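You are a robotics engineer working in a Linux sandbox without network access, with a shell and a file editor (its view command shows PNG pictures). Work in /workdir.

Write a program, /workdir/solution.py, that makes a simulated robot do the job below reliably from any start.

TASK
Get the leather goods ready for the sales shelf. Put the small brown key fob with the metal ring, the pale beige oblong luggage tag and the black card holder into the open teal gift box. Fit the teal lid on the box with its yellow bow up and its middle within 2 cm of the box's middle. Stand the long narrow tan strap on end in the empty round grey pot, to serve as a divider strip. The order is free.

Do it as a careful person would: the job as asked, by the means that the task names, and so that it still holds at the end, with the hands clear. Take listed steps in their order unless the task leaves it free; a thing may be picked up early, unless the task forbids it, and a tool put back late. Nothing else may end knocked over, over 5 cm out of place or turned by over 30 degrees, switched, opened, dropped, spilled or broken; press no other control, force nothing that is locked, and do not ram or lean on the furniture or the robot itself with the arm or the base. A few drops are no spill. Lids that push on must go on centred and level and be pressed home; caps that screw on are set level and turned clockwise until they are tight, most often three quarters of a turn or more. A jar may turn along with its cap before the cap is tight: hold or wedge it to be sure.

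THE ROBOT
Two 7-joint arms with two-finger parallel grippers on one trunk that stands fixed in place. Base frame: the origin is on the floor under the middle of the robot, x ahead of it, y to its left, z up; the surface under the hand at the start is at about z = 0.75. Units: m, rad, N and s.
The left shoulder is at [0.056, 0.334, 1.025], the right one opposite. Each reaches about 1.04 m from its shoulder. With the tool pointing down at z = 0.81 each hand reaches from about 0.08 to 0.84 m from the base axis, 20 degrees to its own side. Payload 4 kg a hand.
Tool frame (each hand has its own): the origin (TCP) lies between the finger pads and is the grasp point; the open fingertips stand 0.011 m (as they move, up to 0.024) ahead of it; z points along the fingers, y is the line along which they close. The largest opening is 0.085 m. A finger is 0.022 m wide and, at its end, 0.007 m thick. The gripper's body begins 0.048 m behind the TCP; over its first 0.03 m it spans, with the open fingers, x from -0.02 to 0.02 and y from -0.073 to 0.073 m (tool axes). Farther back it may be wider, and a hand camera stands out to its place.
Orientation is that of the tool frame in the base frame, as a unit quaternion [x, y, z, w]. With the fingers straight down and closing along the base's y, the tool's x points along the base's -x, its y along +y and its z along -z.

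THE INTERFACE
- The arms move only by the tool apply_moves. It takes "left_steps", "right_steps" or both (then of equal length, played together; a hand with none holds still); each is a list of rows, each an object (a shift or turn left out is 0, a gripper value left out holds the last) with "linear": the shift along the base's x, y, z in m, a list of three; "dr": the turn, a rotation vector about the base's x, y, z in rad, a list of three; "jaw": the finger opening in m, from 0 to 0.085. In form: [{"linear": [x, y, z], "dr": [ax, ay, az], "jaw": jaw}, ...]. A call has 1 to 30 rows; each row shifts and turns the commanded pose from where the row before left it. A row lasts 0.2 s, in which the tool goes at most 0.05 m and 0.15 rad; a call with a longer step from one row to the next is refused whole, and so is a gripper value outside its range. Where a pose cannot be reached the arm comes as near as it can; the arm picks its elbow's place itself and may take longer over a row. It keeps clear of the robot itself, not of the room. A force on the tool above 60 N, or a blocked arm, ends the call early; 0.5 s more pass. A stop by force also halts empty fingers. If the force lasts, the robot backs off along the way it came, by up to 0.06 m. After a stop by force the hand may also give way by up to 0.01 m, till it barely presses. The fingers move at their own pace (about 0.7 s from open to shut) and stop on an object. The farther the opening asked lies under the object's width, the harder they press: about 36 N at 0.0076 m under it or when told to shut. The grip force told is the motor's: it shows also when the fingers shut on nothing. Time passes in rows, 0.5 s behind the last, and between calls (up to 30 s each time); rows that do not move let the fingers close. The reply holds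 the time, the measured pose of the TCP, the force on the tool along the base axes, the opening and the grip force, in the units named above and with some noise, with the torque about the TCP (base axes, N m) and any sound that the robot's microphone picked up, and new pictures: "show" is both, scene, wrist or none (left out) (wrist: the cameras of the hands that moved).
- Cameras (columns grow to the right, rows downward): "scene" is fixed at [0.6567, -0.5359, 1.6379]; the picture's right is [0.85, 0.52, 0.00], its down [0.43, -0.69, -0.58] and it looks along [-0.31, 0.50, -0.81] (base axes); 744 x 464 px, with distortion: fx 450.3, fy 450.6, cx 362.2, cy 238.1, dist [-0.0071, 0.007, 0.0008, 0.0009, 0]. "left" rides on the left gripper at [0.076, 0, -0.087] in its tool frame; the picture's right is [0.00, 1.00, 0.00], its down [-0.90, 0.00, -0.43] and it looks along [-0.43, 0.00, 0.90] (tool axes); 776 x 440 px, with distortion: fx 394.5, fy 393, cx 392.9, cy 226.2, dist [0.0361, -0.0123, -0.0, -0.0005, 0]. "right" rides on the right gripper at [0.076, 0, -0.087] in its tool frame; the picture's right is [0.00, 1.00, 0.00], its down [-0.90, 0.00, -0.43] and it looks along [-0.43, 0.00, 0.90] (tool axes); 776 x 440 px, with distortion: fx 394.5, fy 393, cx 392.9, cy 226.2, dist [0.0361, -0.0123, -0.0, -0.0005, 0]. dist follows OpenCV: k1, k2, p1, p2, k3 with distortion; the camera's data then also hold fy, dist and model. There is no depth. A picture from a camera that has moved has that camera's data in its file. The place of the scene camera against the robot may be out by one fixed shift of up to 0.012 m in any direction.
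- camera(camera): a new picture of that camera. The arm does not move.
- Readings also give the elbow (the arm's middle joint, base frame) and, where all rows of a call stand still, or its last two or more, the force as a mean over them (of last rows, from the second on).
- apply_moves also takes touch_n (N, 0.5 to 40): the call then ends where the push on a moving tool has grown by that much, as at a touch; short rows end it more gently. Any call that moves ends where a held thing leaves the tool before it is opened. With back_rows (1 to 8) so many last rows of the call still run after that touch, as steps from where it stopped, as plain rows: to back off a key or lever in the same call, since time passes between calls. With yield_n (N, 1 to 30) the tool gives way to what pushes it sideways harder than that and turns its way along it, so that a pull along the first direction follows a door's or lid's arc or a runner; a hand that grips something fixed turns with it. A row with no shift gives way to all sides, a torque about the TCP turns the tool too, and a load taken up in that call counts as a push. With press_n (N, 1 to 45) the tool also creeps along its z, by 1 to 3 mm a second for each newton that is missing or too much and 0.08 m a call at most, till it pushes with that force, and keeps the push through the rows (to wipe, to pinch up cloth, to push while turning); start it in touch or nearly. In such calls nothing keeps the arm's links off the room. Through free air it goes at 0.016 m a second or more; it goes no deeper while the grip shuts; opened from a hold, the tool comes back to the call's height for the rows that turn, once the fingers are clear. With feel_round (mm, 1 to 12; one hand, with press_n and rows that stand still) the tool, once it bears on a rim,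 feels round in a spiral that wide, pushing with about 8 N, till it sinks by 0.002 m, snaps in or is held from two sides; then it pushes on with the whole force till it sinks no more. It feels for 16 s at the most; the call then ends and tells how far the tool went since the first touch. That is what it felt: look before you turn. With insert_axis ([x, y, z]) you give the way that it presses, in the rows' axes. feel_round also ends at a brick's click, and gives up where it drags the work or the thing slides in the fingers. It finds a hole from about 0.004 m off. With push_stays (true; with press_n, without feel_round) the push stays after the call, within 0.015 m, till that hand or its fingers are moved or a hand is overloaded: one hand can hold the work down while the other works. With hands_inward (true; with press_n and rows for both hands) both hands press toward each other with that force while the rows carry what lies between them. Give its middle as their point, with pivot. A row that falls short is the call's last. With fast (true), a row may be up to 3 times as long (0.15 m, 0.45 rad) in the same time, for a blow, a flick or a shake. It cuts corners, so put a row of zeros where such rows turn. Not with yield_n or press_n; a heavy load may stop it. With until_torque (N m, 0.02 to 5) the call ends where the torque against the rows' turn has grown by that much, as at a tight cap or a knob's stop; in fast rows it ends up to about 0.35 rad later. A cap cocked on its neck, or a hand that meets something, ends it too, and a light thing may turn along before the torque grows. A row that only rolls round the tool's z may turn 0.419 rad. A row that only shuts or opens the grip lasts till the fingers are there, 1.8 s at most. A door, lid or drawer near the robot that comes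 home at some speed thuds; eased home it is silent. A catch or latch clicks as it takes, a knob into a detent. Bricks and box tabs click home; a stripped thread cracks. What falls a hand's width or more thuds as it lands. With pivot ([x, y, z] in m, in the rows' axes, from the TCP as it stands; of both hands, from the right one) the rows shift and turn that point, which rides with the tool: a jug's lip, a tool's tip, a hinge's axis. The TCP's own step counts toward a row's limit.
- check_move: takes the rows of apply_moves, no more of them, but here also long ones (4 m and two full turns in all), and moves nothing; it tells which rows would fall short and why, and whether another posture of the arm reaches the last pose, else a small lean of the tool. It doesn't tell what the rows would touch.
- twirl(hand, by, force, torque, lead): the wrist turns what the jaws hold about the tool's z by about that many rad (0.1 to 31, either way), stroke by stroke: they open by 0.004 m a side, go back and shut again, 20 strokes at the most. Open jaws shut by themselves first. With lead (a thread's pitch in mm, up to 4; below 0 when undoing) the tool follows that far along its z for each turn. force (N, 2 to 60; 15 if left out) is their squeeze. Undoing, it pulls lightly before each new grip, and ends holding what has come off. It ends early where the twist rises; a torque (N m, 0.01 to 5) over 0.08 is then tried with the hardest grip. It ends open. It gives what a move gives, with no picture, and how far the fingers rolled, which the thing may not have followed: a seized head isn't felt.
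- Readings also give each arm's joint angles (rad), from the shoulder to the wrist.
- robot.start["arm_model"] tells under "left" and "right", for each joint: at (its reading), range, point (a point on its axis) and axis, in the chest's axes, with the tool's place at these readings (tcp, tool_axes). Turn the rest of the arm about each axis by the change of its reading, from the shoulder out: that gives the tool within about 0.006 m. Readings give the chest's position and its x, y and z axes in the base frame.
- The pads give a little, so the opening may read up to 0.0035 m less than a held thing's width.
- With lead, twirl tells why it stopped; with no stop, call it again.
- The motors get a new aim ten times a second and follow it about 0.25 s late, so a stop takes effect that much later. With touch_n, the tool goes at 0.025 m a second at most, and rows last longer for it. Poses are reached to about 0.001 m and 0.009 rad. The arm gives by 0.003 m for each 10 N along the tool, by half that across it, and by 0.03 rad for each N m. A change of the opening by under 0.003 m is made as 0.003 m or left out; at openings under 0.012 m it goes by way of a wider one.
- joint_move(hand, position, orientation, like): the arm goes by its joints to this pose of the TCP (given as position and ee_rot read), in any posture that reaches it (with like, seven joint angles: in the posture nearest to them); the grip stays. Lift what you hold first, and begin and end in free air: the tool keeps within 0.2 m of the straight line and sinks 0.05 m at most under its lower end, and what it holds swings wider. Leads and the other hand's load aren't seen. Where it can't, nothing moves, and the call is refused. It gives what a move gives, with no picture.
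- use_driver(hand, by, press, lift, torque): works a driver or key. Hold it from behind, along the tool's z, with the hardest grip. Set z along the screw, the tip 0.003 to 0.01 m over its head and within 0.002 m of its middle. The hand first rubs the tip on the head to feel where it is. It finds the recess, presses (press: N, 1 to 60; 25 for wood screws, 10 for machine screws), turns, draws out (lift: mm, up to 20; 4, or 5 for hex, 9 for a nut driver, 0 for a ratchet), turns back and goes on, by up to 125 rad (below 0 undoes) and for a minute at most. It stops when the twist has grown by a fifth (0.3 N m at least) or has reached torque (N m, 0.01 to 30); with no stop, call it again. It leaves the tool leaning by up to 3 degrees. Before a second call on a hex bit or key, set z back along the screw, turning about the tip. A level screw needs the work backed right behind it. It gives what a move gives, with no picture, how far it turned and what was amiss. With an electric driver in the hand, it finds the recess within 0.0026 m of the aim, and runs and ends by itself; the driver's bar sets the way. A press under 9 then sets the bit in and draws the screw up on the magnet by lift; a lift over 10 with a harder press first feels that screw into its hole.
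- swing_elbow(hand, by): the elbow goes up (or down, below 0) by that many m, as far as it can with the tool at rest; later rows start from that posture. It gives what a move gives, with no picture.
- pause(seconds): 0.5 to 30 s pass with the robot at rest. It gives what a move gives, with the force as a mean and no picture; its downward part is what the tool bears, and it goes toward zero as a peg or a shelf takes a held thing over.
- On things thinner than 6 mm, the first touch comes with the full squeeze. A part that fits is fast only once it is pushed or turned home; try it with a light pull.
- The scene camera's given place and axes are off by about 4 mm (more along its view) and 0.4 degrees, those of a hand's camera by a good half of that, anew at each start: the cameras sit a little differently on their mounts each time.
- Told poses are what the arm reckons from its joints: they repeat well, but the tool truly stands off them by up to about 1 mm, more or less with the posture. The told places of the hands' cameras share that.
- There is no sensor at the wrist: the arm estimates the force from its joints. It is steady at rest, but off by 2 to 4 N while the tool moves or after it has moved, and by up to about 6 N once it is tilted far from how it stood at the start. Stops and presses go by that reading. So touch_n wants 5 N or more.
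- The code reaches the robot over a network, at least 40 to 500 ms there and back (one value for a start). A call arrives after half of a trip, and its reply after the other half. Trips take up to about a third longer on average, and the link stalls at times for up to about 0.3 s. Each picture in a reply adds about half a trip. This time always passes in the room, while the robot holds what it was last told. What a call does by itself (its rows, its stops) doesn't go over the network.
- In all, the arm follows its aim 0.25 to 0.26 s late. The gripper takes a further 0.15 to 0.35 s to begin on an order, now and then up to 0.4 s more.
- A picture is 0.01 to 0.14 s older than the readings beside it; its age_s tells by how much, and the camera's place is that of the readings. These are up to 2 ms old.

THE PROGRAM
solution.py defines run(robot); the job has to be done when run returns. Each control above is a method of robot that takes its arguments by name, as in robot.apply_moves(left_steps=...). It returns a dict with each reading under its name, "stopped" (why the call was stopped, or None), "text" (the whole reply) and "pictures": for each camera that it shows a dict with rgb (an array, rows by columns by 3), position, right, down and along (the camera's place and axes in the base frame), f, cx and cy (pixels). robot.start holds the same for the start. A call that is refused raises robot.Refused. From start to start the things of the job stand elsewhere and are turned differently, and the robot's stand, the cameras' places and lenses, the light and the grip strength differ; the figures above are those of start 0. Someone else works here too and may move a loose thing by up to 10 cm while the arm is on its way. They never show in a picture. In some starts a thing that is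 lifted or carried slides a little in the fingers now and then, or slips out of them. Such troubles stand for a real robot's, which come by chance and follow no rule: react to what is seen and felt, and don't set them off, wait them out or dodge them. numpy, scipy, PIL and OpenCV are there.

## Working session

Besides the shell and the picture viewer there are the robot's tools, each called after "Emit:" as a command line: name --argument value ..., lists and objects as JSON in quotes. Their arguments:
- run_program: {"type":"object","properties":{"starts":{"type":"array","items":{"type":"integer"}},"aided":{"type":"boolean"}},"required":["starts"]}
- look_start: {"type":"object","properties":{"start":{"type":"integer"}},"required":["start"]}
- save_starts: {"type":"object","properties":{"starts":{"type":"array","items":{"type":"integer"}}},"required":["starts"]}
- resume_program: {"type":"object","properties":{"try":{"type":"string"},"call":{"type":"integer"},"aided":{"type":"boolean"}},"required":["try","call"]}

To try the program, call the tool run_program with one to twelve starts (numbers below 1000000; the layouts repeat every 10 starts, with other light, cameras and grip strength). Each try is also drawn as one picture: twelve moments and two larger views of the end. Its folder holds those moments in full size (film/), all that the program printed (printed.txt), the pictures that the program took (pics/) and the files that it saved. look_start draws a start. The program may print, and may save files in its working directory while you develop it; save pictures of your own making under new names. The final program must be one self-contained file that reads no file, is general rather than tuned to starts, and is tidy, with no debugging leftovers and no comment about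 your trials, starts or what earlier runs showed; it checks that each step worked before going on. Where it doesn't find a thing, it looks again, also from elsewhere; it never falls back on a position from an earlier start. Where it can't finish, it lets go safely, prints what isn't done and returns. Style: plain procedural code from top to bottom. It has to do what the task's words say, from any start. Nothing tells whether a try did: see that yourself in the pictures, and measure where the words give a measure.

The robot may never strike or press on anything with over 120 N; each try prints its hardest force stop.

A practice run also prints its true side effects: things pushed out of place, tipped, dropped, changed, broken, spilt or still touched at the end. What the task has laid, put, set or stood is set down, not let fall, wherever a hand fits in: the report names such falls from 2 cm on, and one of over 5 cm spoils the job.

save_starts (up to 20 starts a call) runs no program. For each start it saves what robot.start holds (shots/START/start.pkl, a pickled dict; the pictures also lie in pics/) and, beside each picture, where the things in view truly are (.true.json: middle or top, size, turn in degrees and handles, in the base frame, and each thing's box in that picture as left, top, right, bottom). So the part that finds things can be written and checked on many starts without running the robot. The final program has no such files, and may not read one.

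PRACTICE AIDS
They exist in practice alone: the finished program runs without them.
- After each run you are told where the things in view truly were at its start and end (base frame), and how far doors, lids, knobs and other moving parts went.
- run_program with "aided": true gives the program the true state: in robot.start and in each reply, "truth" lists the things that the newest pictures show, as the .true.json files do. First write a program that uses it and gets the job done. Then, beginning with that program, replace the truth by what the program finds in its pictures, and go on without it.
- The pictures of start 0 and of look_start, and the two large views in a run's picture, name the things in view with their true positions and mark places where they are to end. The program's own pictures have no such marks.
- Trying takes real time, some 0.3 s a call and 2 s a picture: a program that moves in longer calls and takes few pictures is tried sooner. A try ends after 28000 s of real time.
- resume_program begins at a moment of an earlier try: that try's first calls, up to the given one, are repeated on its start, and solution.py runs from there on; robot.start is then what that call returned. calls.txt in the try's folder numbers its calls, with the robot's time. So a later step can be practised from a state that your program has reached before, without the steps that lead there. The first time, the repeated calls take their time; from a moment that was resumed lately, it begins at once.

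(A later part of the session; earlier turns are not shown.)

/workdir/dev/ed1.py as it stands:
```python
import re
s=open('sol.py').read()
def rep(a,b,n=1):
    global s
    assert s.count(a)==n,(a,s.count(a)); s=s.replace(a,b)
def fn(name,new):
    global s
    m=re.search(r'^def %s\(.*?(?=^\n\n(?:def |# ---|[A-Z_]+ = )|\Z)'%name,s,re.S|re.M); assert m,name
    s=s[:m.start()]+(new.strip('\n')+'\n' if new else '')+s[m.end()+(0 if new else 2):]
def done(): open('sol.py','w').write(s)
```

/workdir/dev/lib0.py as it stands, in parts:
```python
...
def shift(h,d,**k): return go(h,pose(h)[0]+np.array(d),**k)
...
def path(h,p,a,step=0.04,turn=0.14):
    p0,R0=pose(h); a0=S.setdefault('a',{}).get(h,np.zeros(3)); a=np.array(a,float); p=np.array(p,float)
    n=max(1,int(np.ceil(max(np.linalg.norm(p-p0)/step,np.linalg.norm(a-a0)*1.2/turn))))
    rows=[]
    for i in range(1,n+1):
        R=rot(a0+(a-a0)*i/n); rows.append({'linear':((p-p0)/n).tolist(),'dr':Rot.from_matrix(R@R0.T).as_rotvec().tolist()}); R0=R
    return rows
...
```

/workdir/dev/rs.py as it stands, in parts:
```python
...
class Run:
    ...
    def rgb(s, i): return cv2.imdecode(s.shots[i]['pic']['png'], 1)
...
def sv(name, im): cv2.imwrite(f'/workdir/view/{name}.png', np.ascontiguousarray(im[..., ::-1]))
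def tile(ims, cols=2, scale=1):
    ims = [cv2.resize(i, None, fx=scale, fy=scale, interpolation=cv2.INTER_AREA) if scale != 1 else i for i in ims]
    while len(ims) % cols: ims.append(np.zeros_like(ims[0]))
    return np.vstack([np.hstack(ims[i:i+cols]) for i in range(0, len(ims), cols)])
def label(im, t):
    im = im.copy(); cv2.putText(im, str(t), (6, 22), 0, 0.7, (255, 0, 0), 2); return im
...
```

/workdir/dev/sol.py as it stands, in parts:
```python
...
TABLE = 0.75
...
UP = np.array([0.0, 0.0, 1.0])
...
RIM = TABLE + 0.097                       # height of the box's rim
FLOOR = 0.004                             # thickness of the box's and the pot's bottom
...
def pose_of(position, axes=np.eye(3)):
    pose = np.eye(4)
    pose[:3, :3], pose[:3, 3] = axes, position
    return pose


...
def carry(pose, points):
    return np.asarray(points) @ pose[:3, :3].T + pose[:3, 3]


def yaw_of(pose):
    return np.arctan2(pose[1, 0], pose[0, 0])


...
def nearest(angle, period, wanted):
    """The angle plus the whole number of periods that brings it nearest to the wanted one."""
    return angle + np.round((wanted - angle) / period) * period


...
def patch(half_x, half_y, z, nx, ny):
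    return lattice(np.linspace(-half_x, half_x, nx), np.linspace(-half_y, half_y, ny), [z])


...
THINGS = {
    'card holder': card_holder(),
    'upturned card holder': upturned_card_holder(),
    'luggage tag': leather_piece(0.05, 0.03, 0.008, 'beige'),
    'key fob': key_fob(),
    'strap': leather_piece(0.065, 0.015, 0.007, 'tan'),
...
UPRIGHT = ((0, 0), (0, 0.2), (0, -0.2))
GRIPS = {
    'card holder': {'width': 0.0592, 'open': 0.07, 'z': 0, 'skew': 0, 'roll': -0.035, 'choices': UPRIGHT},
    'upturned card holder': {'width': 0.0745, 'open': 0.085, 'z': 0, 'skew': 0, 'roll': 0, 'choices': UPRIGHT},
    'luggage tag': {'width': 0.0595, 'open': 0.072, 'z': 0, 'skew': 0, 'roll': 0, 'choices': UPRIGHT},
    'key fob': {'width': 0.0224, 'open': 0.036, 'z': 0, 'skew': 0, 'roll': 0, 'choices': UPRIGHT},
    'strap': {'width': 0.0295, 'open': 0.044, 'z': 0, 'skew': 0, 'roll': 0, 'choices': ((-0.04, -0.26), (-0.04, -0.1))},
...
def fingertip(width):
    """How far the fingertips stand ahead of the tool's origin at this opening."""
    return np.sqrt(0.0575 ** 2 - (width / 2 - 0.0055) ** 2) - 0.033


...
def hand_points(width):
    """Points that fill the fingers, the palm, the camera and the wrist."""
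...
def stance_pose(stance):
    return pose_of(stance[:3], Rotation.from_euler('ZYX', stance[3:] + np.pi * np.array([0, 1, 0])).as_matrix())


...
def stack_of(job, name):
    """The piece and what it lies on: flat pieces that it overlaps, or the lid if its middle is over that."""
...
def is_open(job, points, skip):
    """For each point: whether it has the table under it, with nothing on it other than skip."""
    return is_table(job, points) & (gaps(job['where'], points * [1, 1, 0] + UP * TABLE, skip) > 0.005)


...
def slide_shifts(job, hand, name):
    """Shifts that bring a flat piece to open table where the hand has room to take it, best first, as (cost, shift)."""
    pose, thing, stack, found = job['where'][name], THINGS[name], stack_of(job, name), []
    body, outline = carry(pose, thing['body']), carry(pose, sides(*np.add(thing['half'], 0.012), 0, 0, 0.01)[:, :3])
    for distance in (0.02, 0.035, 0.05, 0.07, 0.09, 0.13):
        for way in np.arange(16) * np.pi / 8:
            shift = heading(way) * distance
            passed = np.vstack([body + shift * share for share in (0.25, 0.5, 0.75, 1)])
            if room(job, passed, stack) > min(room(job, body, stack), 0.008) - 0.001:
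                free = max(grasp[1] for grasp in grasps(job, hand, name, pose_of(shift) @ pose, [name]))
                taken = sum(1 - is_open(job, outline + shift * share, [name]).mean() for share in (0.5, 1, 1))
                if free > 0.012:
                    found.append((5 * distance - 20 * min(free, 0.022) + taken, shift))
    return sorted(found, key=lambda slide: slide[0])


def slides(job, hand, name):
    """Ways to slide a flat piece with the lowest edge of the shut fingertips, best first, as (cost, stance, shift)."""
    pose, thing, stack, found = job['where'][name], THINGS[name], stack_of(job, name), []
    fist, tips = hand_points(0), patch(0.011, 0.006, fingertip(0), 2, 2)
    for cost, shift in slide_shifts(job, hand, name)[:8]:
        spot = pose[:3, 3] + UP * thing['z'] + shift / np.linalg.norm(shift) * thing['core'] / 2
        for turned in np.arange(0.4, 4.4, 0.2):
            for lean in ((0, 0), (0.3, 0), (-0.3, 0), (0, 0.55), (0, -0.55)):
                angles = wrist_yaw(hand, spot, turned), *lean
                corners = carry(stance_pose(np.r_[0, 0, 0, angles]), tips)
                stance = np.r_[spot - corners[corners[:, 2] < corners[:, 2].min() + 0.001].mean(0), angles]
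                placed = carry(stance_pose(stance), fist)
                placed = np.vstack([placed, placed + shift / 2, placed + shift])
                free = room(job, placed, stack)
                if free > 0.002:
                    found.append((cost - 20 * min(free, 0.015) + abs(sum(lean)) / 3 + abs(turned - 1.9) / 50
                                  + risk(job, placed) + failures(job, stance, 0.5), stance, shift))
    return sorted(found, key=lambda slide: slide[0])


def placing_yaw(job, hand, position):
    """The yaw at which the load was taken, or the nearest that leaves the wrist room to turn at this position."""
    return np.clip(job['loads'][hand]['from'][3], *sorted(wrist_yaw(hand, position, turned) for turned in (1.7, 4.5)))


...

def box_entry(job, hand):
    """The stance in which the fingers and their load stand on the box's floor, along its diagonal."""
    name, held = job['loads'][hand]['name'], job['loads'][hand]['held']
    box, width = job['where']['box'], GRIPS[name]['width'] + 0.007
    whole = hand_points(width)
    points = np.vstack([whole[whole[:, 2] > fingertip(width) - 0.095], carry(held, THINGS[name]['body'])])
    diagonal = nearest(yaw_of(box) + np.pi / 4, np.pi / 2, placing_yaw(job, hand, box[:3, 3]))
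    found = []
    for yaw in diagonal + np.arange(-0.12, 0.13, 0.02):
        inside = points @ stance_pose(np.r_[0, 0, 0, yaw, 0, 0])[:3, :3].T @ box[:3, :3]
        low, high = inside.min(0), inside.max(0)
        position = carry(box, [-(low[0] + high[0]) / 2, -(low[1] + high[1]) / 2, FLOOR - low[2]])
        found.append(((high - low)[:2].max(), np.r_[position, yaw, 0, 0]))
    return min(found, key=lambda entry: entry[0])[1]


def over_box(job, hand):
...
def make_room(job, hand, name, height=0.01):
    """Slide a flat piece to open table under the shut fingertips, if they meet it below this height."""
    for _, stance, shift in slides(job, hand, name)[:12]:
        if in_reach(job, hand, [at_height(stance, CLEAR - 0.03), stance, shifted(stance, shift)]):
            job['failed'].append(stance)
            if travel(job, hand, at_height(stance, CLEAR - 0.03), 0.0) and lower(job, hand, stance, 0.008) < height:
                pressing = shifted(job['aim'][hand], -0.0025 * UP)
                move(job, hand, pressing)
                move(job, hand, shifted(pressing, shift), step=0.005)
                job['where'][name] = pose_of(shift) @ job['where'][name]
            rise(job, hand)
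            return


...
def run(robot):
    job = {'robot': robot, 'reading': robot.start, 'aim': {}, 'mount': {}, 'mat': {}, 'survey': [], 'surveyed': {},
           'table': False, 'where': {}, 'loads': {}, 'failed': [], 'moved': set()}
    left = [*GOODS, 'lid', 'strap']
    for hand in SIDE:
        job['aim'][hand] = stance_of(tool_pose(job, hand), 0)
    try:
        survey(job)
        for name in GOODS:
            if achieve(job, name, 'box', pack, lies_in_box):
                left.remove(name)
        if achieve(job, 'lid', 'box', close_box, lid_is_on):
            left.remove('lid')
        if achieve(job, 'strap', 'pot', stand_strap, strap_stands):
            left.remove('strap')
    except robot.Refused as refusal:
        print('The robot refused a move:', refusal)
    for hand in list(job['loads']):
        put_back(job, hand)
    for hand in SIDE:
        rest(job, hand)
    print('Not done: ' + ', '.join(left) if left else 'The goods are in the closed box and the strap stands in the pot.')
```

```bash
cd /workdir; python dev/ev.py 019 2500 | sed -n '2p;6p' | cut -c1-2600; grep -n "upturned" runs/019_start128/log.txt | head -5; awk '$1>=440 && $1<=700' runs/019_start128/log.txt | grep -v "^.....  *fit" | cut -c1-230 | tail -42
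```

```text
122 78:holder+ noroute 87:back no 106:search-holder 128:slide 158:holder? 170:holder? no 184:slide 208:holder? 238:holder+ noroute 244:back no 260:holder? no 274:holder? 283:slide 306:holder? 335:holder+ noroute 341:back no 357:holder? no 369:slide 392:holder? 426:holder+ noroute 432:back no 450:search-holder 456:holder? no 471:slide 495:holder? 524:holder+ OK 582:tag+ noroute 590:back no 605:tag? no 618:slide 642:tag? 673:tag+ noroute 680:back no 695:search-tag 706:tag? 735:tag? 735:back 755:slide 786:tag? 818:tag? 818:back 857:tag? 857:back 900:tag? 900:back 940:tag? 940:back 955:slide 977:tag? 1008:tag? 1008:back 1023:slide 1045:tag? 1076:tag? 1076:back 1092:slide 1115:tag? 1141:tag+ noroute 1150:back OK 1186:fob+ noroute 1193:back no 1210:search-fob 1214:fob? no 1227:search-fob 1252:short 1252:fob? no 1288:short 1288:fob? no 1305:search-fob 1309:slide 1337:fob? 1348:fob? no 1381:short 1387:fob? 1387:back 1393:short no 1429:fob? 1429:back no 1464:short 1464:fob? no 1479:slide 1507:fob? no 1521:fob? no 1534:slide 1561:fob? no 1574:slide 1602:fob? no 1631:short 1637:fob? 1637:back 1639:short 1645:short no 1659:slide 1686:fob? 1698:slide 1728:fob? 1738:slide 1760:fob? no 1774:slide 1797:fob? 1829:fob? 1829:back no 1870:fob? 1870:back 1882:slide 1905:fob? 1934:fob? 1934:back 1971:fob? 1971:back 1985:slide 2010:fob? no 2044:lid+ OK 2089:search-strap 2099:strap? 2135:strap+ noroute 2149:back no 2181:search-strap 2187:strap? 2218:strap+ noroute 2227:back no 2277:strap+ OK
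128 66:holder? 81:holder? 110:holder+ noroute 116:back no 129:holder? no 140:slide 162:holder? 187:holder+ noroute 193:back no 207:search-holder 211:holder? 218:slide 240:holder? 263:holder+ noroute 268:back no 280:search-holder 293:holder? no 304:slide 327:holder? 350:holder+ 356:shifted 365:shifted 374:shifted 383:shifted 393:shifted 402:shifted 408:back 454:holder+ 460:shifted 469:shifted 478:shifted 487:shifted 503:shifted 512:LOST[0.7953] 518:search-box no 594:search-box 648:search-box 702:search-box 756:search-box 837:strap+ noroute 847:back no 874:strap? 903:strap+ noroute 918:back no 946:search-strap 970:slide 991:strap? no 1013:search-strap 1032:slide 1059:strap? no 1081:search-strap 1100:slide 1123:strap? no 1143:search-strap 1162:slide 1187:strap? no 1215:search-strap 1239:slide 1261:strap? no 1285:search-strap 1305:slide 1326:strap? no 1350:search-strap 1374:slide 1397:strap? no 1424:search-strap 1448:slide 1470:strap? no 1497:search-strap 1521:slide 1543:strap? no 1567:search-strap 1587:slide 1607:strap? no 1632:search-strap 1657:slide 1679:strap? no 1707:search-strap 1731:slide 1753:strap? no 1776:search-strap 1794:slide 1818:strap? no 1838:search-strap 1858:slide 1882:strap? no 1902:search-strap 1919:slide 1950:strap? 1967:search-strap 1993:slide 2025:strap? 2042:search-strap 2067:slide 2094:strap? 2111:search-strap 2136:slide 2160:short 2162:short 2163:short 2163:strap? 2165:short 2166:short 2167:short no 2193:search-strap 2212:slide 2234:strap? 2250:search-strap 2274:slide 2299:strap? 2312:search-strap 2331:slide 2354:strap? no
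90:  211    sight upturned card holder (0.7199 P(0.3000 0.1728 0.7500|10.6 -0.0 0.0))
94:  211  > pack  upturned card holder
95:  214   = choose_grasp  left upturned card holder -> None
98:  218   sight upturned card holder (0.7695 P(0.2993 0.1718 0.7500|12.0 -0.0 -0.0)) (0.8769 P(0.2998 0.1718 0.7500|-169.4 0.0 -0.0))
99:  218   = choose_grasp  left upturned card holder -> None
  516  < pack -> None
  518  shot 49 left [0.3172 0.0452 0.9894 2.644 0 0] off [-0.3 0 -0.6] w 0.0788 J [0.5 0.3 -0.4 1.8 0.1 1.1 -0.4] TRUE card holder [0.325, 0.046, 0.951] y148 t177 TRUE box [0.32, 0.038, 0.994] y22 t0
  518  > search  box
  524   shot 50 left [0.2513 0.0249 0.9894 0.2878 0 0] off [0.9 -0.4 -0.6] w 0.0792 J [0.3 0.3 -0.9 1.8 0.2 1.1 1.6] TRUE card holder [0.246, 0.019, 0.951] y13 t177 TRUE box [0.244, 0.028, 0.993] y-113 t1
  528   shot 51 left [0.3378 -0.0219 0.9896 1.859 0 0] off [0.4 0.1 -0.4] w 0.0792 J [0.6 0.4 -0.5 1.6 0.2 1.2 0.2] TRUE card holder [0.344, -0.027, 0.952] y103 t177 TRUE box [0.335, -0.029, 0.994] y-23 t0
  533   shot 52 left [0.3844 0.0642 0.9899 3.429 0 0] off [-0.2 -0.8 -0.1] w 0.0796 J [0.6 0.3 -0.1 1.7 0 1.2 -1] TRUE card holder [0.389, 0.07, 0.952] y-167 t177 TRUE box [0.391, 0.061, 0.994] y67 t0
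  538   shot 53 left [0.2976 0.1121 0.9892 5 0 0] off [-0 -0.2 -0.8] w 0.0796 J [0.8 0.1 0.1 2 -0 1.1 -2.6] TRUE card holder [0.291, 0.117, 0.951] y-77 t177 TRUE box [0.3, 0.119, 0.993] y157 t1
  548   shot 54 left [0.3801 0.0513 1.152 0 0 0] off [0.1 1.3 1.6] w 0.0804 J [0.4 0.3 -0.5 1.2 0.1 1.7 2.3] TRUE card holder [0.375, 0.046, 1.114] y-4 t176 TRUE box [0.375, 0.056, 1.156] y-130 t1
  552   shot 55 left [0.5607 0.0196 1.1 0 0 0] off [0.7 -0.4 0] w 0.0852 J [0.4 0.8 -0.4 0.6 0.3 1.8 2.5] TRUE card holder [0.702, -0.046, 0.816] y177 t77 TRUE box [0.699, -0.065, 0.846] y177 t82
  558   shot 56 left [0.5193 0.0193 1.101 3.142 0 0] off [-0.7 -0.7 0.5] w 0.0852 J [0.7 0.6 0.2 0.8 -0.1 1.7 -0.5]
  563   shot 57 left [0.4604 0.3007 1.119 1.571 0 0] off [0.4 0.7 -1] w 0.0852 J [0.1 0.2 0 1.4 -0 1.5 1.5]
  567   shot 58 left [0.3798 0.2992 1.15 0.1 0 0] off [-0.2 -0.8 0.2] w 0.0852 J [-0 0 -0.1 1.5 0 1.6 2.9]
  574   shot 59 right [0.3803 -0.0516 1.15 -0 0 0] off [0.3 -1.6 0] w 0.0852 J [0.2 0.3 -0.7 1.2 0.2 1.7 2.2]
  578   shot 60 right [0.5594 -0.02 1.1 -0 0 0] off [-0.6 0 0.1] w 0.0852 J [0.4 0.8 -0.6 0.6 0.4 1.8 2.4]
  585   shot 61 right [0.5204 -0.0184 1.1 -3.142 0 0] off [0.4 1.6 0.4] w 0.0852 J [0.6 0.6 -0 0.8 0 1.7 -0.6]
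  590   shot 62 right [0.4602 -0.3012 1.119 -1.571 0 0] off [0.2 -1.2 -1.2] w 0.0852 J [-0.1 0.2 -0.3 1.4 0.1 1.6 1.4]
  594   shot 63 right [0.3799 -0.2998 1.15 -0.1 0 0] off [-0.1 0.2 -0.4] w 0.0852 J [-0.3 0 -0.4 1.5 0 1.6 2.9]
  594  < search -> False
  594  = lies_in_box  upturned card holder -> False
  594  > search  box
  601   shot 64 left [0.3796 0.0506 1.15 0 0 0] off [-0.4 0.6 -0.2] w 0.0852 J [0.4 0.3 -0.5 1.2 0.1 1.7 2.3]
  604   shot 65 left [0.5604 0.0202 1.099 0 0 0] off [0.4 0.2 -0.7] w 0.0852 J [0.4 0.8 -0.4 0.6 0.2 1.8 2.5]
  611   shot 66 left [0.5193 0.0201 1.099 3.142 0 0] off [-0.7 0.1 -0.5] w 0.0852 J [0.7 0.6 0.2 0.8 -0.1 1.7 -0.5]
  616   shot 67 left [0.4601 0.2997 1.12 1.571 0 0] off [0.1 -0.3 0.3] w 0.0852 J [0.1 0.2 0 1.4 -0 1.6 1.5]
  620   shot 68 left [0.38 0.2999 1.15 0.1 0 0] off [0 -0.1 -0.3] w 0.0852 J [-0 0 -0.1 1.5 0 1.6 2.9]
  626   shot 69 right [0.3801 -0.0501 1.15 -0 0 0] off [0.1 -0.1 -0.1] w 0.0852 J [0.2 0.3 -0.8 1.2 0.2 1.7 2.2]
  631   shot 70 right [0.56 -0.0208 1.101 -0 0 0] off [0 -0.8 1.2] w 0.0852 J [0.4 0.8 -0.6 0.6 0.5 1.8 2.4]
  638   shot 71 right [0.5208 -0.0203 1.099 -3.142 0 0] off [0.8 -0.3 -0.9] w 0.0852 J [0.6 0.6 -0.1 0.8 0 1.7 -0.6]
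  642   shot 72 right [0.4595 -0.2997 1.12 -1.571 0 0] off [-0.5 0.3 -0.2] w 0.0852 J [-0.1 0.2 -0.3 1.4 0.1 1.6 1.4]
  648   shot 73 right [0.3803 -0.3 1.148 -0.1 0 0] off [0.3 0 -2.1] w 0.0852 J [-0.3 0 -0.4 1.5 0 1.6 2.9]
  648  < search -> False
  648  = achieve  card holder box   -> False
  648  > search  box
  655   shot 74 left [0.3809 0.051 1.15 0 0 0] off [0.9 1 -0.3] w 0.0852 J [0.4 0.3 -0.4 1.2 0.1 1.7 2.3]
  658   shot 75 left [0.5589 0.0202 1.1 0 0 0] off [-1.1 0.2 0.3] w 0.0852 J [0.5 0.8 -0.3 0.6 0.2 1.8 2.5]
  666   shot 76 left [0.5201 0.0193 1.1 3.142 0 0] off [0.1 -0.7 0.1] w 0.0852 J [0.7 0.6 0.2 0.8 -0.1 1.7 -0.5]
  670   shot 77 left [0.46 0.2997 1.12 1.571 0 0] off [0 -0.3 0.3] w 0.0852 J [0.1 0.2 0.1 1.4 -0 1.6 1.5]
  675   shot 78 left [0.3798 0.2997 1.15 0.1 0 0] off [-0.2 -0.3 0] w 0.0852 J [0 0 -0.1 1.5 0 1.6 2.9]
  682   shot 79 right [0.3806 -0.0513 1.15 -0 0 0] off [0.6 -1.3 -0.1] w 0.0852 J [0.2 0.3 -0.7 1.2 0.2 1.7 2.2]
  685   shot 80 right [0.5597 -0.0204 1.099 -0 0 0] off [-0.3 -0.4 -0.6] w 0.0852 J [0.4 0.8 -0.6 0.6 0.4 1.8 2.4]
  692   shot 81 right [0.5208 -0.0201 1.1 -3.142 0 0] off [0.8 -0.1 -0.1] w 0.0852 J [0.6 0.6 -0.1 0.8 0 1.7 -0.6]
  697   shot 82 right [0.4595 -0.2994 1.12 -1.571 0 0] off [-0.5 0.6 -0.1] w 0.0852 J [-0.1 0.2 -0.3 1.4 0.1 1.6 1.4]
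```

```bash
cd /workdir; awk '$1>=496 && $1<=516' runs/019_start128/log.txt | cut -c1-230; echo; awk '$1>=680 && $1<=980' runs/019_start122/log.txt | grep -E "TRUE|fit|lower|holds|close_on|choose_grasp|stray" | sed -E 's/J \[[^]]*\]//; s/off \[[^]]*\]//' | cut -c1-200 | head -50
```

```text
  499   = lower  left [0.3136 0.0546 0.7764 2.624 0 0] 0.014 -> 0.03947
  503   shot 48 left [0.3136 0.0546 0.8792 2.624 0 0] off [-0 0 -0.2] w 0.074 J [0.6 0.4 -0.4 2 0.2 0.8 -0.5] TRUE card holder [0.313, 0.056, 0.872] y159 t137 TRUE box [0.318, 0.046, 0.798] y17 t0
  503   fit upturned card holder (P(0.3106 0.0562 0.8647|-30.3 0.1 -0.1) 0.09775 0.6809)
  503   = in_fingers  upturned card holder P(0.0005 0.0000 0.0145|-0.5 -0.0 -180.0) -> None
  503   fit box (P(0.3175 0.0452 0.7500|16.5 -0.0 0.0) 0.7583 0.5625)
  512   = move  left [0.3039 0.0526 0.7949 2.644 0 0] -> False STOP stopped in row 3 (left hand): the held thing left the tool; the commanded pose is now the measured one [0.3045 0.0528 0.7953 2.644 -0.0014 -0.0024]
  512   = lower  left [0.3039 0.0526 0.7764 2.644 0 0] 0.014 -> 0.01886
  516  < pack -> None

  686  shot 53 left [0.5853 0.0547 0.99 1.516 0 0]  w 0.0844  TRUE luggage tag [0.427, 0.049, 0.754] y-3 t4
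  690   = choose_grasp  left luggage tag -> None
  711   = choose_grasp  left luggage tag -> [0.4264 0.0492 0.7657 1.525 -0 -0]
  716   = choose_grasp  left luggage tag -> [0.4269 0.0486 0.7657 1.521 -0 0]
  730   = lower  left [0.4269 0.0486 0.7657 1.521 -0 0] 0.006 -> 0.0005555
  732   fit luggage tag (P(0.4277 0.0493 0.7500|87.0 -0.0 -0.0) 0.4609 1)
  735   = holds  left luggage tag -> False
  735   = close_on  left luggage tag [0.4269 0.0486 0.7657 1.521 -0 0] -> False
  739   = lower  left [0.4264 0.0488 0.7695 1.521 -0 0] 0.004 -> 0.01931
  747   = choose_grasp  left luggage tag -> [0.4262 0.0492 0.7657 4.657 -0 -0]
  755   shot 59 left [0.4246 0.0507 0.9866 4.657 0 0]  w 0.0853  TRUE luggage tag [0.448, 0.046, 0.753] y-2 t3 TRUE strap [0.407, 0.026, 0.751] y-9 t0
  755   = choose_grasp  left luggage tag -> None
  775    = lower  left [0.4427 0.0588 0.7772 0.9835 0 0] 0.008 -> 0.002063
  793   = choose_grasp  left luggage tag -> [0.3986 0.1651 0.7657 1.526 0 -0]
  798   shot 60 left [0.3983 0.1652 0.9898 1.526 0 0]  w 0.0848  TRUE luggage tag [0.4, 0.162, 0.753] y-2 t4 TRUE strap [0.36, 0.131, 0.751] y-12 t0
  798   = choose_grasp  left luggage tag -> [0.4008 0.1616 0.7657 1.532 -0 0]
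  812   = lower  left [0.4008 0.1616 0.7657 1.532 -0 0] 0.006 -> 0.002756
  814   fit luggage tag (P(0.4007 0.1617 0.7528|87.6 0.0 0.0) 0.6719 1)
  818   = holds  left luggage tag -> False
  818   = close_on  left luggage tag [0.4008 0.1616 0.7657 1.532 -0 0] -> False
  825   = choose_grasp  left luggage tag -> [0.4052 0.1615 0.7657 4.67 -0 -0]
  833   shot 62 left [0.4076 0.1618 0.995 4.67 0 0]  w 0.0853  TRUE luggage tag [0.424, 0.16, 0.751] y-5 t0 TRUE strap [0.367, 0.133, 0.751] y-15 t0
  833   = choose_grasp  left luggage tag -> [0.424 0.1596 0.7657 1.486 0 0]
  851   = lower  left [0.424 0.1596 0.7657 1.486 0 0] 0.006 -> 0.002955
  853   fit luggage tag (P(0.4248 0.1587 0.7529|85.5 0.0 -0.0) 0.75 1)
  857   = holds  left luggage tag -> False
  857   = close_on  left luggage tag [0.424 0.1596 0.7657 1.486 0 0] -> False
  868   = choose_grasp  left luggage tag -> [0.4243 0.1587 0.7657 4.634 -0 -0]
  876   shot 64 left [0.4254 0.1576 0.9908 4.634 0 0]  w 0.0848  TRUE luggage tag [0.44, 0.156, 0.751] y-13 t0 TRUE strap [0.387, 0.13, 0.751] y-14 t0
  876   = choose_grasp  left luggage tag -> [0.4399 0.1552 0.7657 1.351 0 0]
  894   = lower  left [0.4399 0.1552 0.7657 1.351 0 0] 0.006 -> 0.002956
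  896   fit luggage tag (P(0.4399 0.1545 0.7529|77.0 0.0 -0.0) 0.5938 1)
  900   = holds  left luggage tag -> False
  900   = close_on  left luggage tag [0.4399 0.1552 0.7657 1.351 0 0] -> False
  911   = choose_grasp  left luggage tag -> [0.4391 0.1546 0.7657 4.486 -0 -0]
  919   shot 66 left [0.4404 0.1536 0.9903 4.486 0 0]  w 0.0853  TRUE luggage tag [0.449, 0.153, 0.751] y-13 t0 TRUE strap [0.389, 0.129, 0.751] y-13 t0
  919   = choose_grasp  left luggage tag -> [0.4492 0.1526 0.7657 4.484 -0 -0]
  933   = lower  left [0.4492 0.1526 0.7657 4.484 -0 -0] 0.006 -> 0.002655
  935   fit luggage tag (P(0.4491 0.1525 0.7508|76.9 -0.0 0.0) 1 1)
  940   = holds  left luggage tag -> False
  940   = close_on  left luggage tag [0.4492 0.1526 0.7657 4.484 -0 -0] -> False
  950   = choose_grasp  left luggage tag -> None
  955   = choose_grasp  left luggage tag -> None
  972    = lower  left [0.4538 0.1666 0.7772 1.407 0 0] 0.008 -> -0.0002367
  980   = choose_grasp  left luggage tag -> [0.4557 0.1712 0.7657 4.489 0 -0]
```

```bash
cd /workdir; awk '$1>=1186 && $1<=1460' runs/019_start122/log.txt | grep -E "TRUE|sight|INJ|lower|holds|close_on|choose_grasp|stray|search|SHORT" | sed -E 's/J \[[^]]*\]//; s/off \[[^]]*\]//' | cut -c1-210 | head -48
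```

```text
 1186   = close_on  left key fob [0.3749 0.3552 0.7731 3.121 0 -0] -> True
 1193    INJECT key fob wall 0.097 [0.5913 0.1522 0.8908 3.088 0 0] None
 1200  shot 80 left [0.5863 0.0557 0.9892 3.088 0 0]  w 0.0853  TRUE key fob [0.655, 0.163, 0.754] y-100 t3
 1205   = choose_grasp  left key fob -> None
 1210   > search  key fob
 1214    sight key fob (0.66 P(0.6540 0.1515 0.7500|78.7 -0.0 -0.0))
 1214   < search -> True
 1218  sight lid (0.7361 P(0.6131 -0.1418 0.7500|-0.5 0.0 -0.0)) (0.7431 P(0.6131 -0.1418 0.7500|179.5 -0.0 0.0))
 1222   = choose_grasp  left key fob -> [0.6549 0.156 0.7748 1.373 0.2 0]
 1227   > search  key fob
 1233    sight key fob (0.9091 P(0.6542 0.1510 0.7500|79.0 0.0 -0.0))
 1233   < search -> True
 1233   = choose_grasp  left key fob -> [0.6551 0.1555 0.7748 1.378 0.2 0]
 1252   = move  left [0.6551 0.1555 0.774 1.378 0.2 0] -> False SHORT left joints allow a turn about the tool's z of: [1.92, -5.236][-0.003, 1.047, -0.426, 1.14, 0.206, 0.976, 1.436][-0.55, 0.035, -0.471, 1.59,
 1252   = lower  left [0.6551 0.1555 0.7748 1.378 0.2 0] 0.006 -> inf
 1252   = close_on  left key fob [0.6551 0.1555 0.7748 1.378 0.2 0] -> False
 1258  shot 86 left [0.5845 0.0565 0.9855 1.376 0 0]  w 0.0853  TRUE key fob [0.657, 0.163, 0.754] y-100 t3
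 1262   = choose_grasp  left key fob -> [0.6551 0.1555 0.7748 4.52 -0.2 -0]
 1270   sight key fob (0.8788 P(0.6551 0.1505 0.7500|80.0 0.0 0.0))
 1270   = choose_grasp  left key fob -> [0.6559 0.1551 0.7748 4.538 -0.2 0]
 1288   = move  left [0.6559 0.1551 0.7733 4.538 -0.2 0] -> False SHORT left joints allow a turn about the tool's z of: [5.236, -1.92][0.202, 0.986, 0.038, 1.183, -0.286, 0.946, -1.415][-0.55, 0.035, -0.471, 1.
 1288   = lower  left [0.6559 0.1551 0.7748 4.538 -0.2 0] 0.006 -> inf
 1288   = close_on  left key fob [0.6559 0.1551 0.7748 4.538 -0.2 0] -> False
 1294  shot 88 left [0.5845 0.0569 0.9857 4.537 0 0]  w 0.0853  TRUE key fob [0.659, 0.162, 0.754] y-98 t3
 1300   = choose_grasp  left key fob -> None
 1305   > search  key fob
 1309    sight key fob (0.9091 P(0.6582 0.1504 0.7500|80.8 -0.0 -0.0))
 1309   < search -> True
 1309   = choose_grasp  left key fob -> None
 1330    = lower  left [0.6536 0.1533 0.7794 0.7152 0.3 0] 0.008 -> 0.001395
 1341   = choose_grasp  left key fob -> [0.6314 0.2151 0.7731 4.551 0 -0]
 1348   shot 91 left [0.6331 0.2162 0.9903 4.551 0 0]  w 0.0853  TRUE key fob [0.647, 0.192, 0.754] y-104 t3
 1348   sight key fob (0.8788 P(0.6449 0.1798 0.7500|75.1 0.0 0.0))
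 1360   = choose_grasp  left key fob -> [0.646 0.1842 0.7748 1.31 0.2 -0]
 1365   sight key fob (0.919 P(0.6449 0.1806 0.7500|75.3 0.0 -0.0))
 1365   = choose_grasp  left key fob -> [0.646 0.1851 0.7748 1.314 0.2 0]
 1381   = move  left [0.646 0.1851 0.7688 1.314 0.2 0] -> False SHORT left joints allow a turn about the tool's z of: [1.92, -5.411][-0.037, 1.009, -0.372, 1.21, 0.138, 0.948, 1.581][-0.548, 0.033, -0.469, 1.59
 1381   = lower  left [0.646 0.1851 0.7748 1.314 0.2 0] 0.006 -> 0.002551
 1387   = holds  left key fob -> False
 1387   = close_on  left key fob [0.646 0.1851 0.7748 1.314 0.2 0] -> False
 1393   = move  left [0.6502 0.1834 0.96 1.311 0.1975 0.0301] -> False SHORT left joints allow a turn about the tool's z of: [1.745, -5.061][-0.037, 0.82, -0.412, 1.0, 0.099, 1.353, 1.557][-0.548, 0.033, -0.469
 1398  shot 95 left [0.5865 0.0561 0.9901 1.311 0 0]  w 0.0848  TRUE key fob [0.66, 0.189, 0.755] y-100 t5
 1402   = choose_grasp  left key fob -> [0.648 0.1794 0.7731 1.32 -0 -0]
 1408   sight key fob (0.5045 P(0.6589 0.1783 0.7500|77.6 0.0 0.0))
 1408   = choose_grasp  left key fob -> [0.6599 0.1828 0.7748 1.355 0.2 -0]
 1423   = lower  left [0.6599 0.1828 0.7748 1.355 0.2 -0] 0.006 -> 0.003851
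 1425   shot 97 left [0.6608 0.1824 0.779 1.355 0.2 -0]  w 0.0363  TRUE key fob [0.66, 0.19, 0.755] y-100 t7
 1429   = holds  left key fob -> False
```

```bash
cd /workdir; python dev/rs.py 019_start122 85 91 97 100
```

```text
(no output)
```

View /workdir/view/s.png

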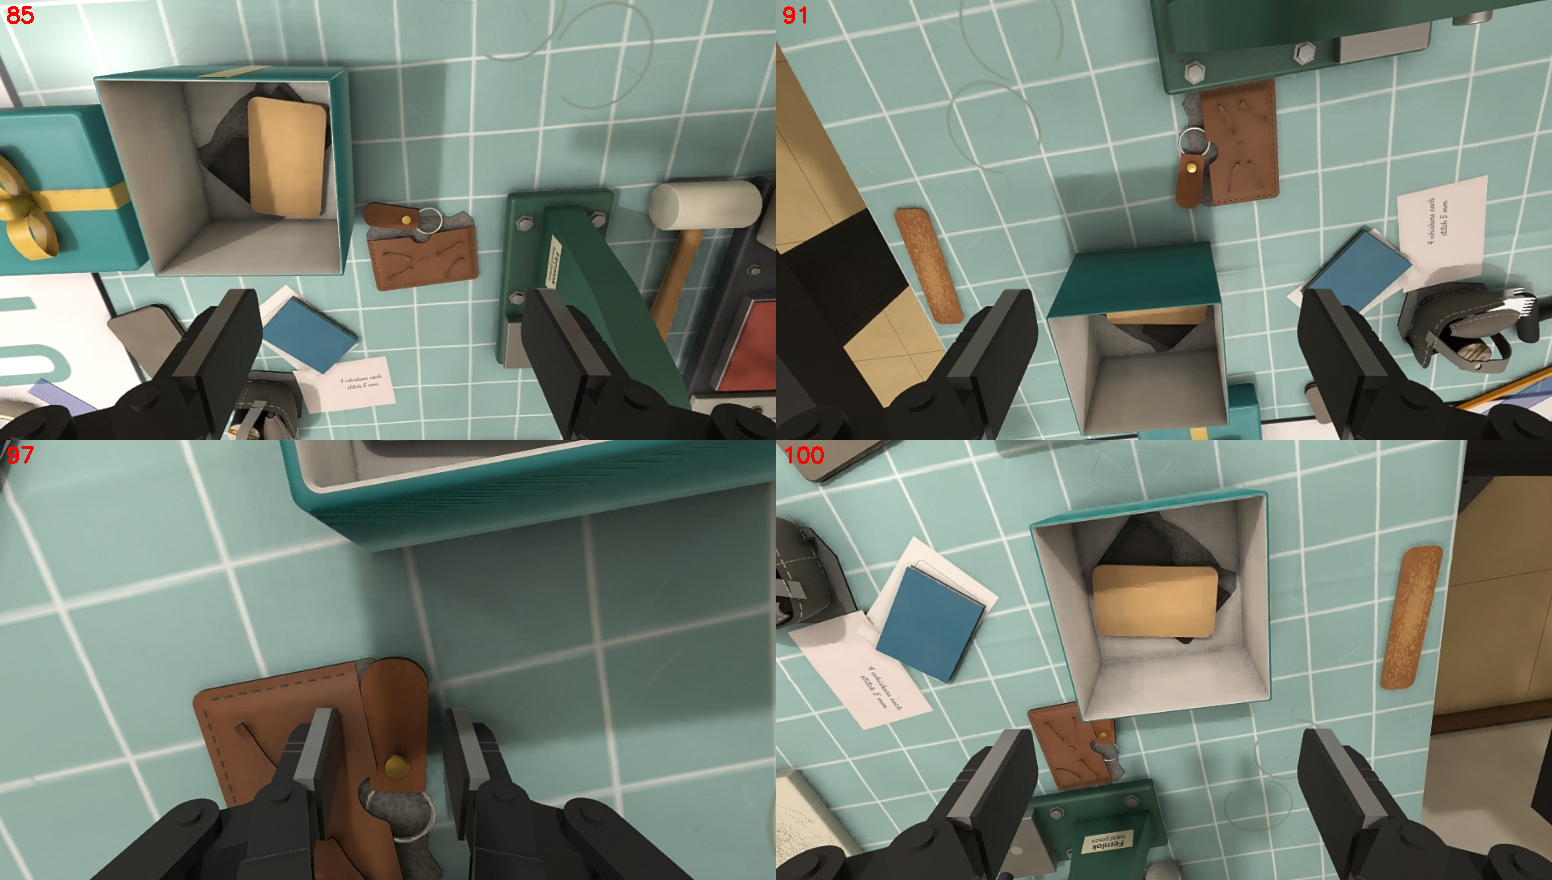

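```bash
cd /workdir/dev; cp sol.py sol_v6.py; cat > /tmp/e.py <<'EOF'
exec(open('ed1.py').read())
rep("""    'upturned card holder': {'width': 0.0745, 'open': 0.085, 'z': 0, 'skew': 0, 'roll': 0, 'choices': UPRIGHT},""",
    """    'upturned card holder': {'width': 0.0745, 'open': 0.085, 'z': 0, 'skew': 0, 'roll': 0, 'choices': ((0.033, 0.4),)},""")
fn('box_entry', '''
def box_entry(job, hand):
    """The stance in which the fingers and their load stand on the box's floor, along its diagonal.
    Fingers that are too wide apart for that go in square to the walls, as deep as they fit."""
    name, held = job['loads'][hand]['name'], job['loads'][hand]['held']
    box, width, found = job['where']['box'], GRIPS[name]['width'] + 0.007, []
    whole, wide = hand_points(width), width > 0.075
    points = np.vstack([whole[whole[:, 2] > fingertip(width) - 0.095], carry(held, THINGS[name]['body'])])
    middle = nearest(yaw_of(box) + (0 if wide else np.pi / 4), np.pi / 2, placing_yaw(job, hand, box[:3, 3]))
    for yaw in [middle] if wide else middle + np.arange(-0.12, 0.13, 0.02):
        inside = points @ stance_pose(np.r_[0, 0, 0, yaw, 0, 0])[:3, :3].T @ box[:3, :3]
        low, high = inside.min(0), inside.max(0)
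        height = RIM - TABLE - 0.031 + fingertip(width) if wide else FLOOR - low[2]
        found.append(((high - low)[:2].max(), np.r_[carry(box, [*-(low + high)[:2] / 2, height]), yaw, 0, 0]))
    return min(found, key=lambda entry: entry[0])[1]
''')
rep("""                if free > 0.012:
                    found.append((5 * distance - 20 * min(free, 0.022) + taken, shift))""",
"""                tried = sum(np.linalg.norm(pose[:3, 3] - place) < 0.02 and np.cos(way - earlier) > 0.4
                            for place, earlier in job['slid'])
                if free > 0.012:
                    found.append((5 * distance - 20 * min(free, 0.022) + taken + tried / 2, shift))""")
rep('''def slides(job, hand, name):
''','''def pressing_spot(job, name, shift):
    """Where to press on a flat piece to slide it: a little ahead of its middle, but not where it lies on something."""
    pose, thing = job['where'][name], THINGS[name]
    spots = carry(pose, np.vstack([thing['marks'][0][0], [0, 0, thing['z']]]) * [0.8, 0.6, 1])
    ahead = pose[:3, 3] + shift / np.linalg.norm(shift) * thing['core'] / 2
    return spots[np.argmin(np.linalg.norm(spots - ahead, axis=1) + ~is_open(job, spots, [name]))]


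def slides(job, hand, name):
''')
rep("""    pose, thing, stack, found = job['where'][name], THINGS[name], stack_of(job, name), []
    fist, tips = hand_points(0), patch(0.011, 0.006, fingertip(0), 2, 2)""",
"""    fist, tips, stack, found = hand_points(0), patch(0.011, 0.006, fingertip(0), 2, 2), stack_of(job, name), []""")
rep("""        spot = pose[:3, 3] + UP * thing['z'] + shift / np.linalg.norm(shift) * thing['core'] / 2
""","""        spot = pressing_spot(job, name, shift)
""")
rep("""                job['where'][name] = pose_of(shift) @ job['where'][name]
""","""                job['slid'].append((job['where'][name][:3, 3], np.arctan2(shift[1], shift[0])))
                job['where'][name] = pose_of(shift) @ job['where'][name]
""")
rep("'failed': [], 'moved': set()}","'failed': [], 'slid': [], 'moved': set()}")
done()
EOF
python /tmp/e.py; cd ..; cat dev/jb.py dev/u7.py; awk '$1>=540 && $1<=680' runs/019_start120/log.txt | grep -E "TRUE|INJ|fit|lower|holds|close_on|stray|SHORT" | sed -E 's/J \[[^]]*\]//; s/off \[[^]]*\]//' | cut -c1-200 | head -24
```

```text
from rs import *
def job_of(name, at=10):
    r=Run(name); job={'survey':[], 'where':dict(r.shots[at]['where']), 'surveyed':dict(r.shots[10]['where']), 'loads':{}, 'failed':[], 'aim':{}, 'table':False, 'moved':set()}
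    for i in range(6):
        v=r.view(i); v['bare']=map_table(job,v); v['rgb']=r.rgb(i); job['survey'].append(v)
    return r,job
S=0.003
def topmap(job):
    g=level_grid(S,TABLE,(0.15,0.9,-0.62,0.62)); im=np.zeros(g.shape,np.uint8)
    for v in job['survey'][::-1]:
        p=project(v,g); m=mask_at(v['clear'],p); im[m]=sample(v['rgb'],p)[m]
    ground=g.reshape(-1,3); op=is_open(job,ground,[]).reshape(g.shape[:2])
    im[~op]=im[~op]*0.5+np.array([127,0,0])
    return np.ascontiguousarray(im.transpose(1,0,2)[::-1,::-1])
def px(p): return (int(round((0.62-p[1])/S)), int(round((0.9-p[0])/S)))
if __name__=='__main__':
    ims=[]
    for k in range(10):
        r,job=job_of(f'016_start{k}'); im=topmap(job)
        for n,p in job['where'].items(): cv2.putText(im,n.split()[-1][:3],px(p[:3,3]),0,0.4,(0,0,255),1)
        ims.append(label(im,k))
    sv('s',tile(ims,3))
from jb import *
import time
for s,i,name,hand,pos in ((110,82,'key fob','left',(0.470,0.1966,25.4)),(110,36,'luggage tag','right',None),(112,55,'luggage tag','left',(0.493,0.103,None)),(112,14,'card holder','left',None),(113,20,'card holder','right',(0.4514,-0.0968,None)),(117,37,'luggage tag','right',(0.671,-0.2805,None)),(118,23,'card holder','left',(0.2989,0.1389,None)),(117,66,'key fob','left',None),(113,60,'key fob','left',None)):
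    r,job=job_of(f'018_start{s}',i)
    if pos: job['where'][name]=flat_pose([pos[0],pos[1],TABLE],np.radians(pos[2]) if pos[2] else yaw_of(job['where'][name]))
    t=time.time(); g=grasps(job,hand,name,job['where'][name],stack_of(job,name)); S=slides(job,hand,name)
    print(s,name,job['where'][name][:2,3],set(stack_of(job,name)),'grasp room %.4f'%max(x[1] for x in g),len(S),'%.1fs'%(time.time()-t))
    for c,st,sh in S[:2]: print('    %.2f'%c,st,sh[:2])
  552   = lower  left [0.4711 -0.0921 0.7657 0.3261 0 0] 0.006 -> 0.002756
  553   fit luggage tag (P(0.4711 -0.0934 0.7528|18.5 0.0 -0.0) 0.4545 1)
  556   = holds  left luggage tag -> False
  556   = close_on  left luggage tag [0.4711 -0.0921 0.7657 0.3261 0 0] -> False
  569   shot 55 left [0.4715 -0.094 0.99 3.465 0 0]  w 0.0847  TRUE luggage tag [0.475, -0.1, 0.751] y-71 t180 TRUE strap [0.482, -0.145, 0.751] y109 t0
  581   = lower  left [0.4747 -0.1001 0.7657 3.466 -0 -0] 0.006 -> 0.002556
  582   fit luggage tag (P(0.4757 -0.1005 0.7525|18.2 -0.0 0.0) 0.6036 1)
  586   = holds  left luggage tag -> False
  586   = close_on  left luggage tag [0.4747 -0.1001 0.7657 3.466 -0 -0] -> False
  598   shot 57 left [0.4758 -0.0993 0.9888 0.197 0 0]  w 0.0853  TRUE luggage tag [0.479, -0.11, 0.751] y-71 t180 TRUE strap [0.486, -0.157, 0.751] y109 t0
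  610   = lower  left [0.4792 -0.1104 0.7657 0.3173 -0 0] 0.006 -> 0.002356
  611   fit luggage tag (P(0.4790 -0.1118 0.7523|18.0 0.0 -0.0) 0.488 1)
  614   = holds  left luggage tag -> False
  614   = close_on  left luggage tag [0.4792 -0.1104 0.7657 0.3173 -0 0] -> False
  626   shot 59 right [0.4795 -0.1128 0.9902 -2.828 0 0]  w 0.0853  TRUE luggage tag [0.484, -0.121, 0.751] y-71 t180 TRUE strap [0.49, -0.168, 0.751] y109 t0
  638   = lower  right [0.4842 -0.1208 0.7657 -2.808 -0 0] 0.006 -> 0.002556
  639   fit luggage tag (P(0.4846 -0.1212 0.7526|18.7 -0.0 -0.0) 0.6037 1)
  646   = holds  right luggage tag -> False
  646   = close_on  right luggage tag [0.4842 -0.1208 0.7657 -2.808 -0 0] -> False
  657   shot 61 right [0.4837 -0.1192 0.9902 -0.5384 0 0]  w 0.0853  TRUE luggage tag [0.487, -0.128, 0.751] y-71 t180 TRUE strap [0.494, -0.174, 0.751] y109 t0
  670   = lower  right [0.487 -0.1275 0.7657 0.3369 -0 0] 0.006 -> 0.002756
  671   fit luggage tag (P(0.4864 -0.1286 0.7528|18.9 0.0 -0.0) 0.624 1)
  674   = holds  right luggage tag -> False
  674   = close_on  right luggage tag [0.487 -0.1275 0.7657 0.3369 -0 0] -> False
```

```bash
cd /workdir; awk '$1>=1530 && $1<=1900' runs/019_start123/log.txt | grep -E "TRUE|INJ|sight|lower|holds|close_on|stray|SHORT|choose_grasp" | sed -E 's/J \[[^]]*\]//; s/off \[[^]]*\]//' | cut -c1-200 | head -36; grep -m2 "TRUE pot" runs/019_start123/log.txt | sed -E 's/.*(TRUE pot[^T]*).*/\1/'
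```

```text
 1534   sight strap (0.6742 P(0.3079 0.0542 0.7500|71.1 0.0 0.0)) (0.4519 P(0.3139 0.0716 0.7500|71.1 0.0 0.0))
 1534   = choose_grasp  right strap -> [0.2931 0.011 0.7742 -5.042 -0.26 -0]
 1546   = lower  right [0.2931 0.011 0.7742 -5.042 -0.26 -0] 0.006 -> -0.0001674
 1550   = close_on  right strap [0.2931 0.011 0.7742 -5.042 -0.26 -0] -> True
 1562    INJECT strap pivot [0.529 -0.3064 0.9409 -4.099 0.4261 0] None
 1570  shot 123 right [0.7016 -0.1737 0.9904 -2.399 0 0]  w 0.0851  TRUE strap [0.57, -0.363, 0.751] y-172 t0
 1590   = choose_grasp  right strap -> [0.5494 -0.2295 0.7742 -0.9517 -0.26 0]
 1594   sight strap (0.7652 P(0.5712 -0.3623 0.7500|97.8 -0.0 0.0))
 1601   = choose_grasp  right strap -> [0.565 -0.3171 0.7742 -1.435 -0.26 0]
 1605   sight strap (0.947 P(0.5707 -0.3623 0.7500|98.5 -0.0 -0.0)) (0.595 P(0.5684 -0.3439 0.7500|97.8 -0.0 -0.0))
 1605   = choose_grasp  right strap -> [0.564 -0.3171 0.7742 -1.423 -0.26 -0]
 1616   = lower  right [0.564 -0.3171 0.7742 -1.423 -0.26 -0] 0.006 -> 0.002733
 1621   = holds  right strap -> False
 1621   = close_on  right strap [0.564 -0.3171 0.7742 -1.423 -0.26 -0] -> False
 1628   shot 131 right [0.6997 -0.1997 0.9892 -0.9989 0 0]  w 0.0851  TRUE strap [0.577, -0.363, 0.751] y-178 t0
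 1633   = choose_grasp  right strap -> [0.5764 -0.4045 0.7742 -4.567 -0.26 -0]
 1641   sight strap (0.9318 P(0.5772 -0.3623 0.7500|92.1 0.0 0.0)) (0.5756 P(0.5762 -0.3442 0.7500|92.4 -0.0 0.0))
 1641   = choose_grasp  right strap -> [0.5755 -0.3167 0.7742 -1.534 -0.26 0]
 1663   = move  right [0.5755 -0.3167 0.7751 -1.534 -0.26 0] -> False SHORT right joints allow a turn about the tool's z of: [5.236, -2.443][-0.003, 0.012, 0.094, 1.611, -0.002, 1.515, 2.042][0.005, 0
 1663   = lower  right [0.5755 -0.3167 0.7742 -1.534 -0.26 0] 0.006 -> inf
 1663   = close_on  right strap [0.5755 -0.3167 0.7742 -1.534 -0.26 0] -> False
 1675   = choose_grasp  right strap -> [0.5789 -0.408 0.7742 -4.676 -0.26 -0]
 1682   sight strap (0.8333 P(0.5767 -0.3623 0.7500|92.4 0.0 0.0)) (0.498 P(0.5764 -0.3437 0.7500|91.8 -0.0 0.0))
 1682   = choose_grasp  right strap -> [0.5786 -0.4079 0.7742 -4.671 -0.26 -0]
 1698   = move  right [0.5786 -0.4079 0.7781 -4.671 -0.26 -0] -> False SHORT right joints allow a turn about the tool's z of: [2.443, -5.061][-0.003, 0.012, 0.094, 1.611, -0.002, 1.515, 2.042][-0.244,
 1698   = lower  right [0.5786 -0.4079 0.7742 -4.671 -0.26 -0] 0.006 -> inf
 1698   = close_on  right strap [0.5786 -0.4079 0.7742 -4.671 -0.26 -0] -> False
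 1713   = choose_grasp  right strap -> [0.5784 -0.4044 0.7731 -4.671 -0.1 -0]
 1722   sight strap (0.9167 P(0.5770 -0.3623 0.7500|92.0 0.0 0.0)) (0.5368 P(0.5760 -0.3437 0.7500|92.5 -0.0 0.0))
 1722   = choose_grasp  right strap -> [0.5785 -0.4045 0.7731 -4.678 -0.1 -0]
 1737   = move  right [0.5785 -0.4045 0.7764 -4.678 -0.1 -0] -> False SHORT right joints allow a turn about the tool's z of: [2.443, -5.236][-0.003, 0.012, 0.094, 1.611, -0.002, 1.515, 2.042][-0.129, 
 1737   = lower  right [0.5785 -0.4045 0.7731 -4.678 -0.1 -0] 0.006 -> inf
 1737   = close_on  right strap [0.5785 -0.4045 0.7731 -4.678 -0.1 -0] -> False
 1753   = choose_grasp  right strap -> None
 1757   sight strap (0.9924 P(0.5770 -0.3622 0.7500|92.5 -0.0 0.0)) (0.6338 P(0.5763 -0.3439 0.7500|92.1 -0.0 0.0))
 1757   = choose_grasp  right strap -> None
TRUE pot [0.7, -0.2, 0.792] y50 t0
```

```bash
cd /workdir; cp runs/019_start120/shots.pkl /tmp/ 2>/dev/null; python - <<'EOF'
import sys; sys.path.insert(0,'dev')
import os; os.chdir('dev')
from rs import *
a=Run('019_start120'); b=Run('019_start123')
ims=[label(a.rgb(55),55),label(a.rgb(56),56),label(b.rgb(129),129),label(b.rgb(130),130)]
sv('s',tile(ims,2))
EOF
```

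```text
(no output)
```

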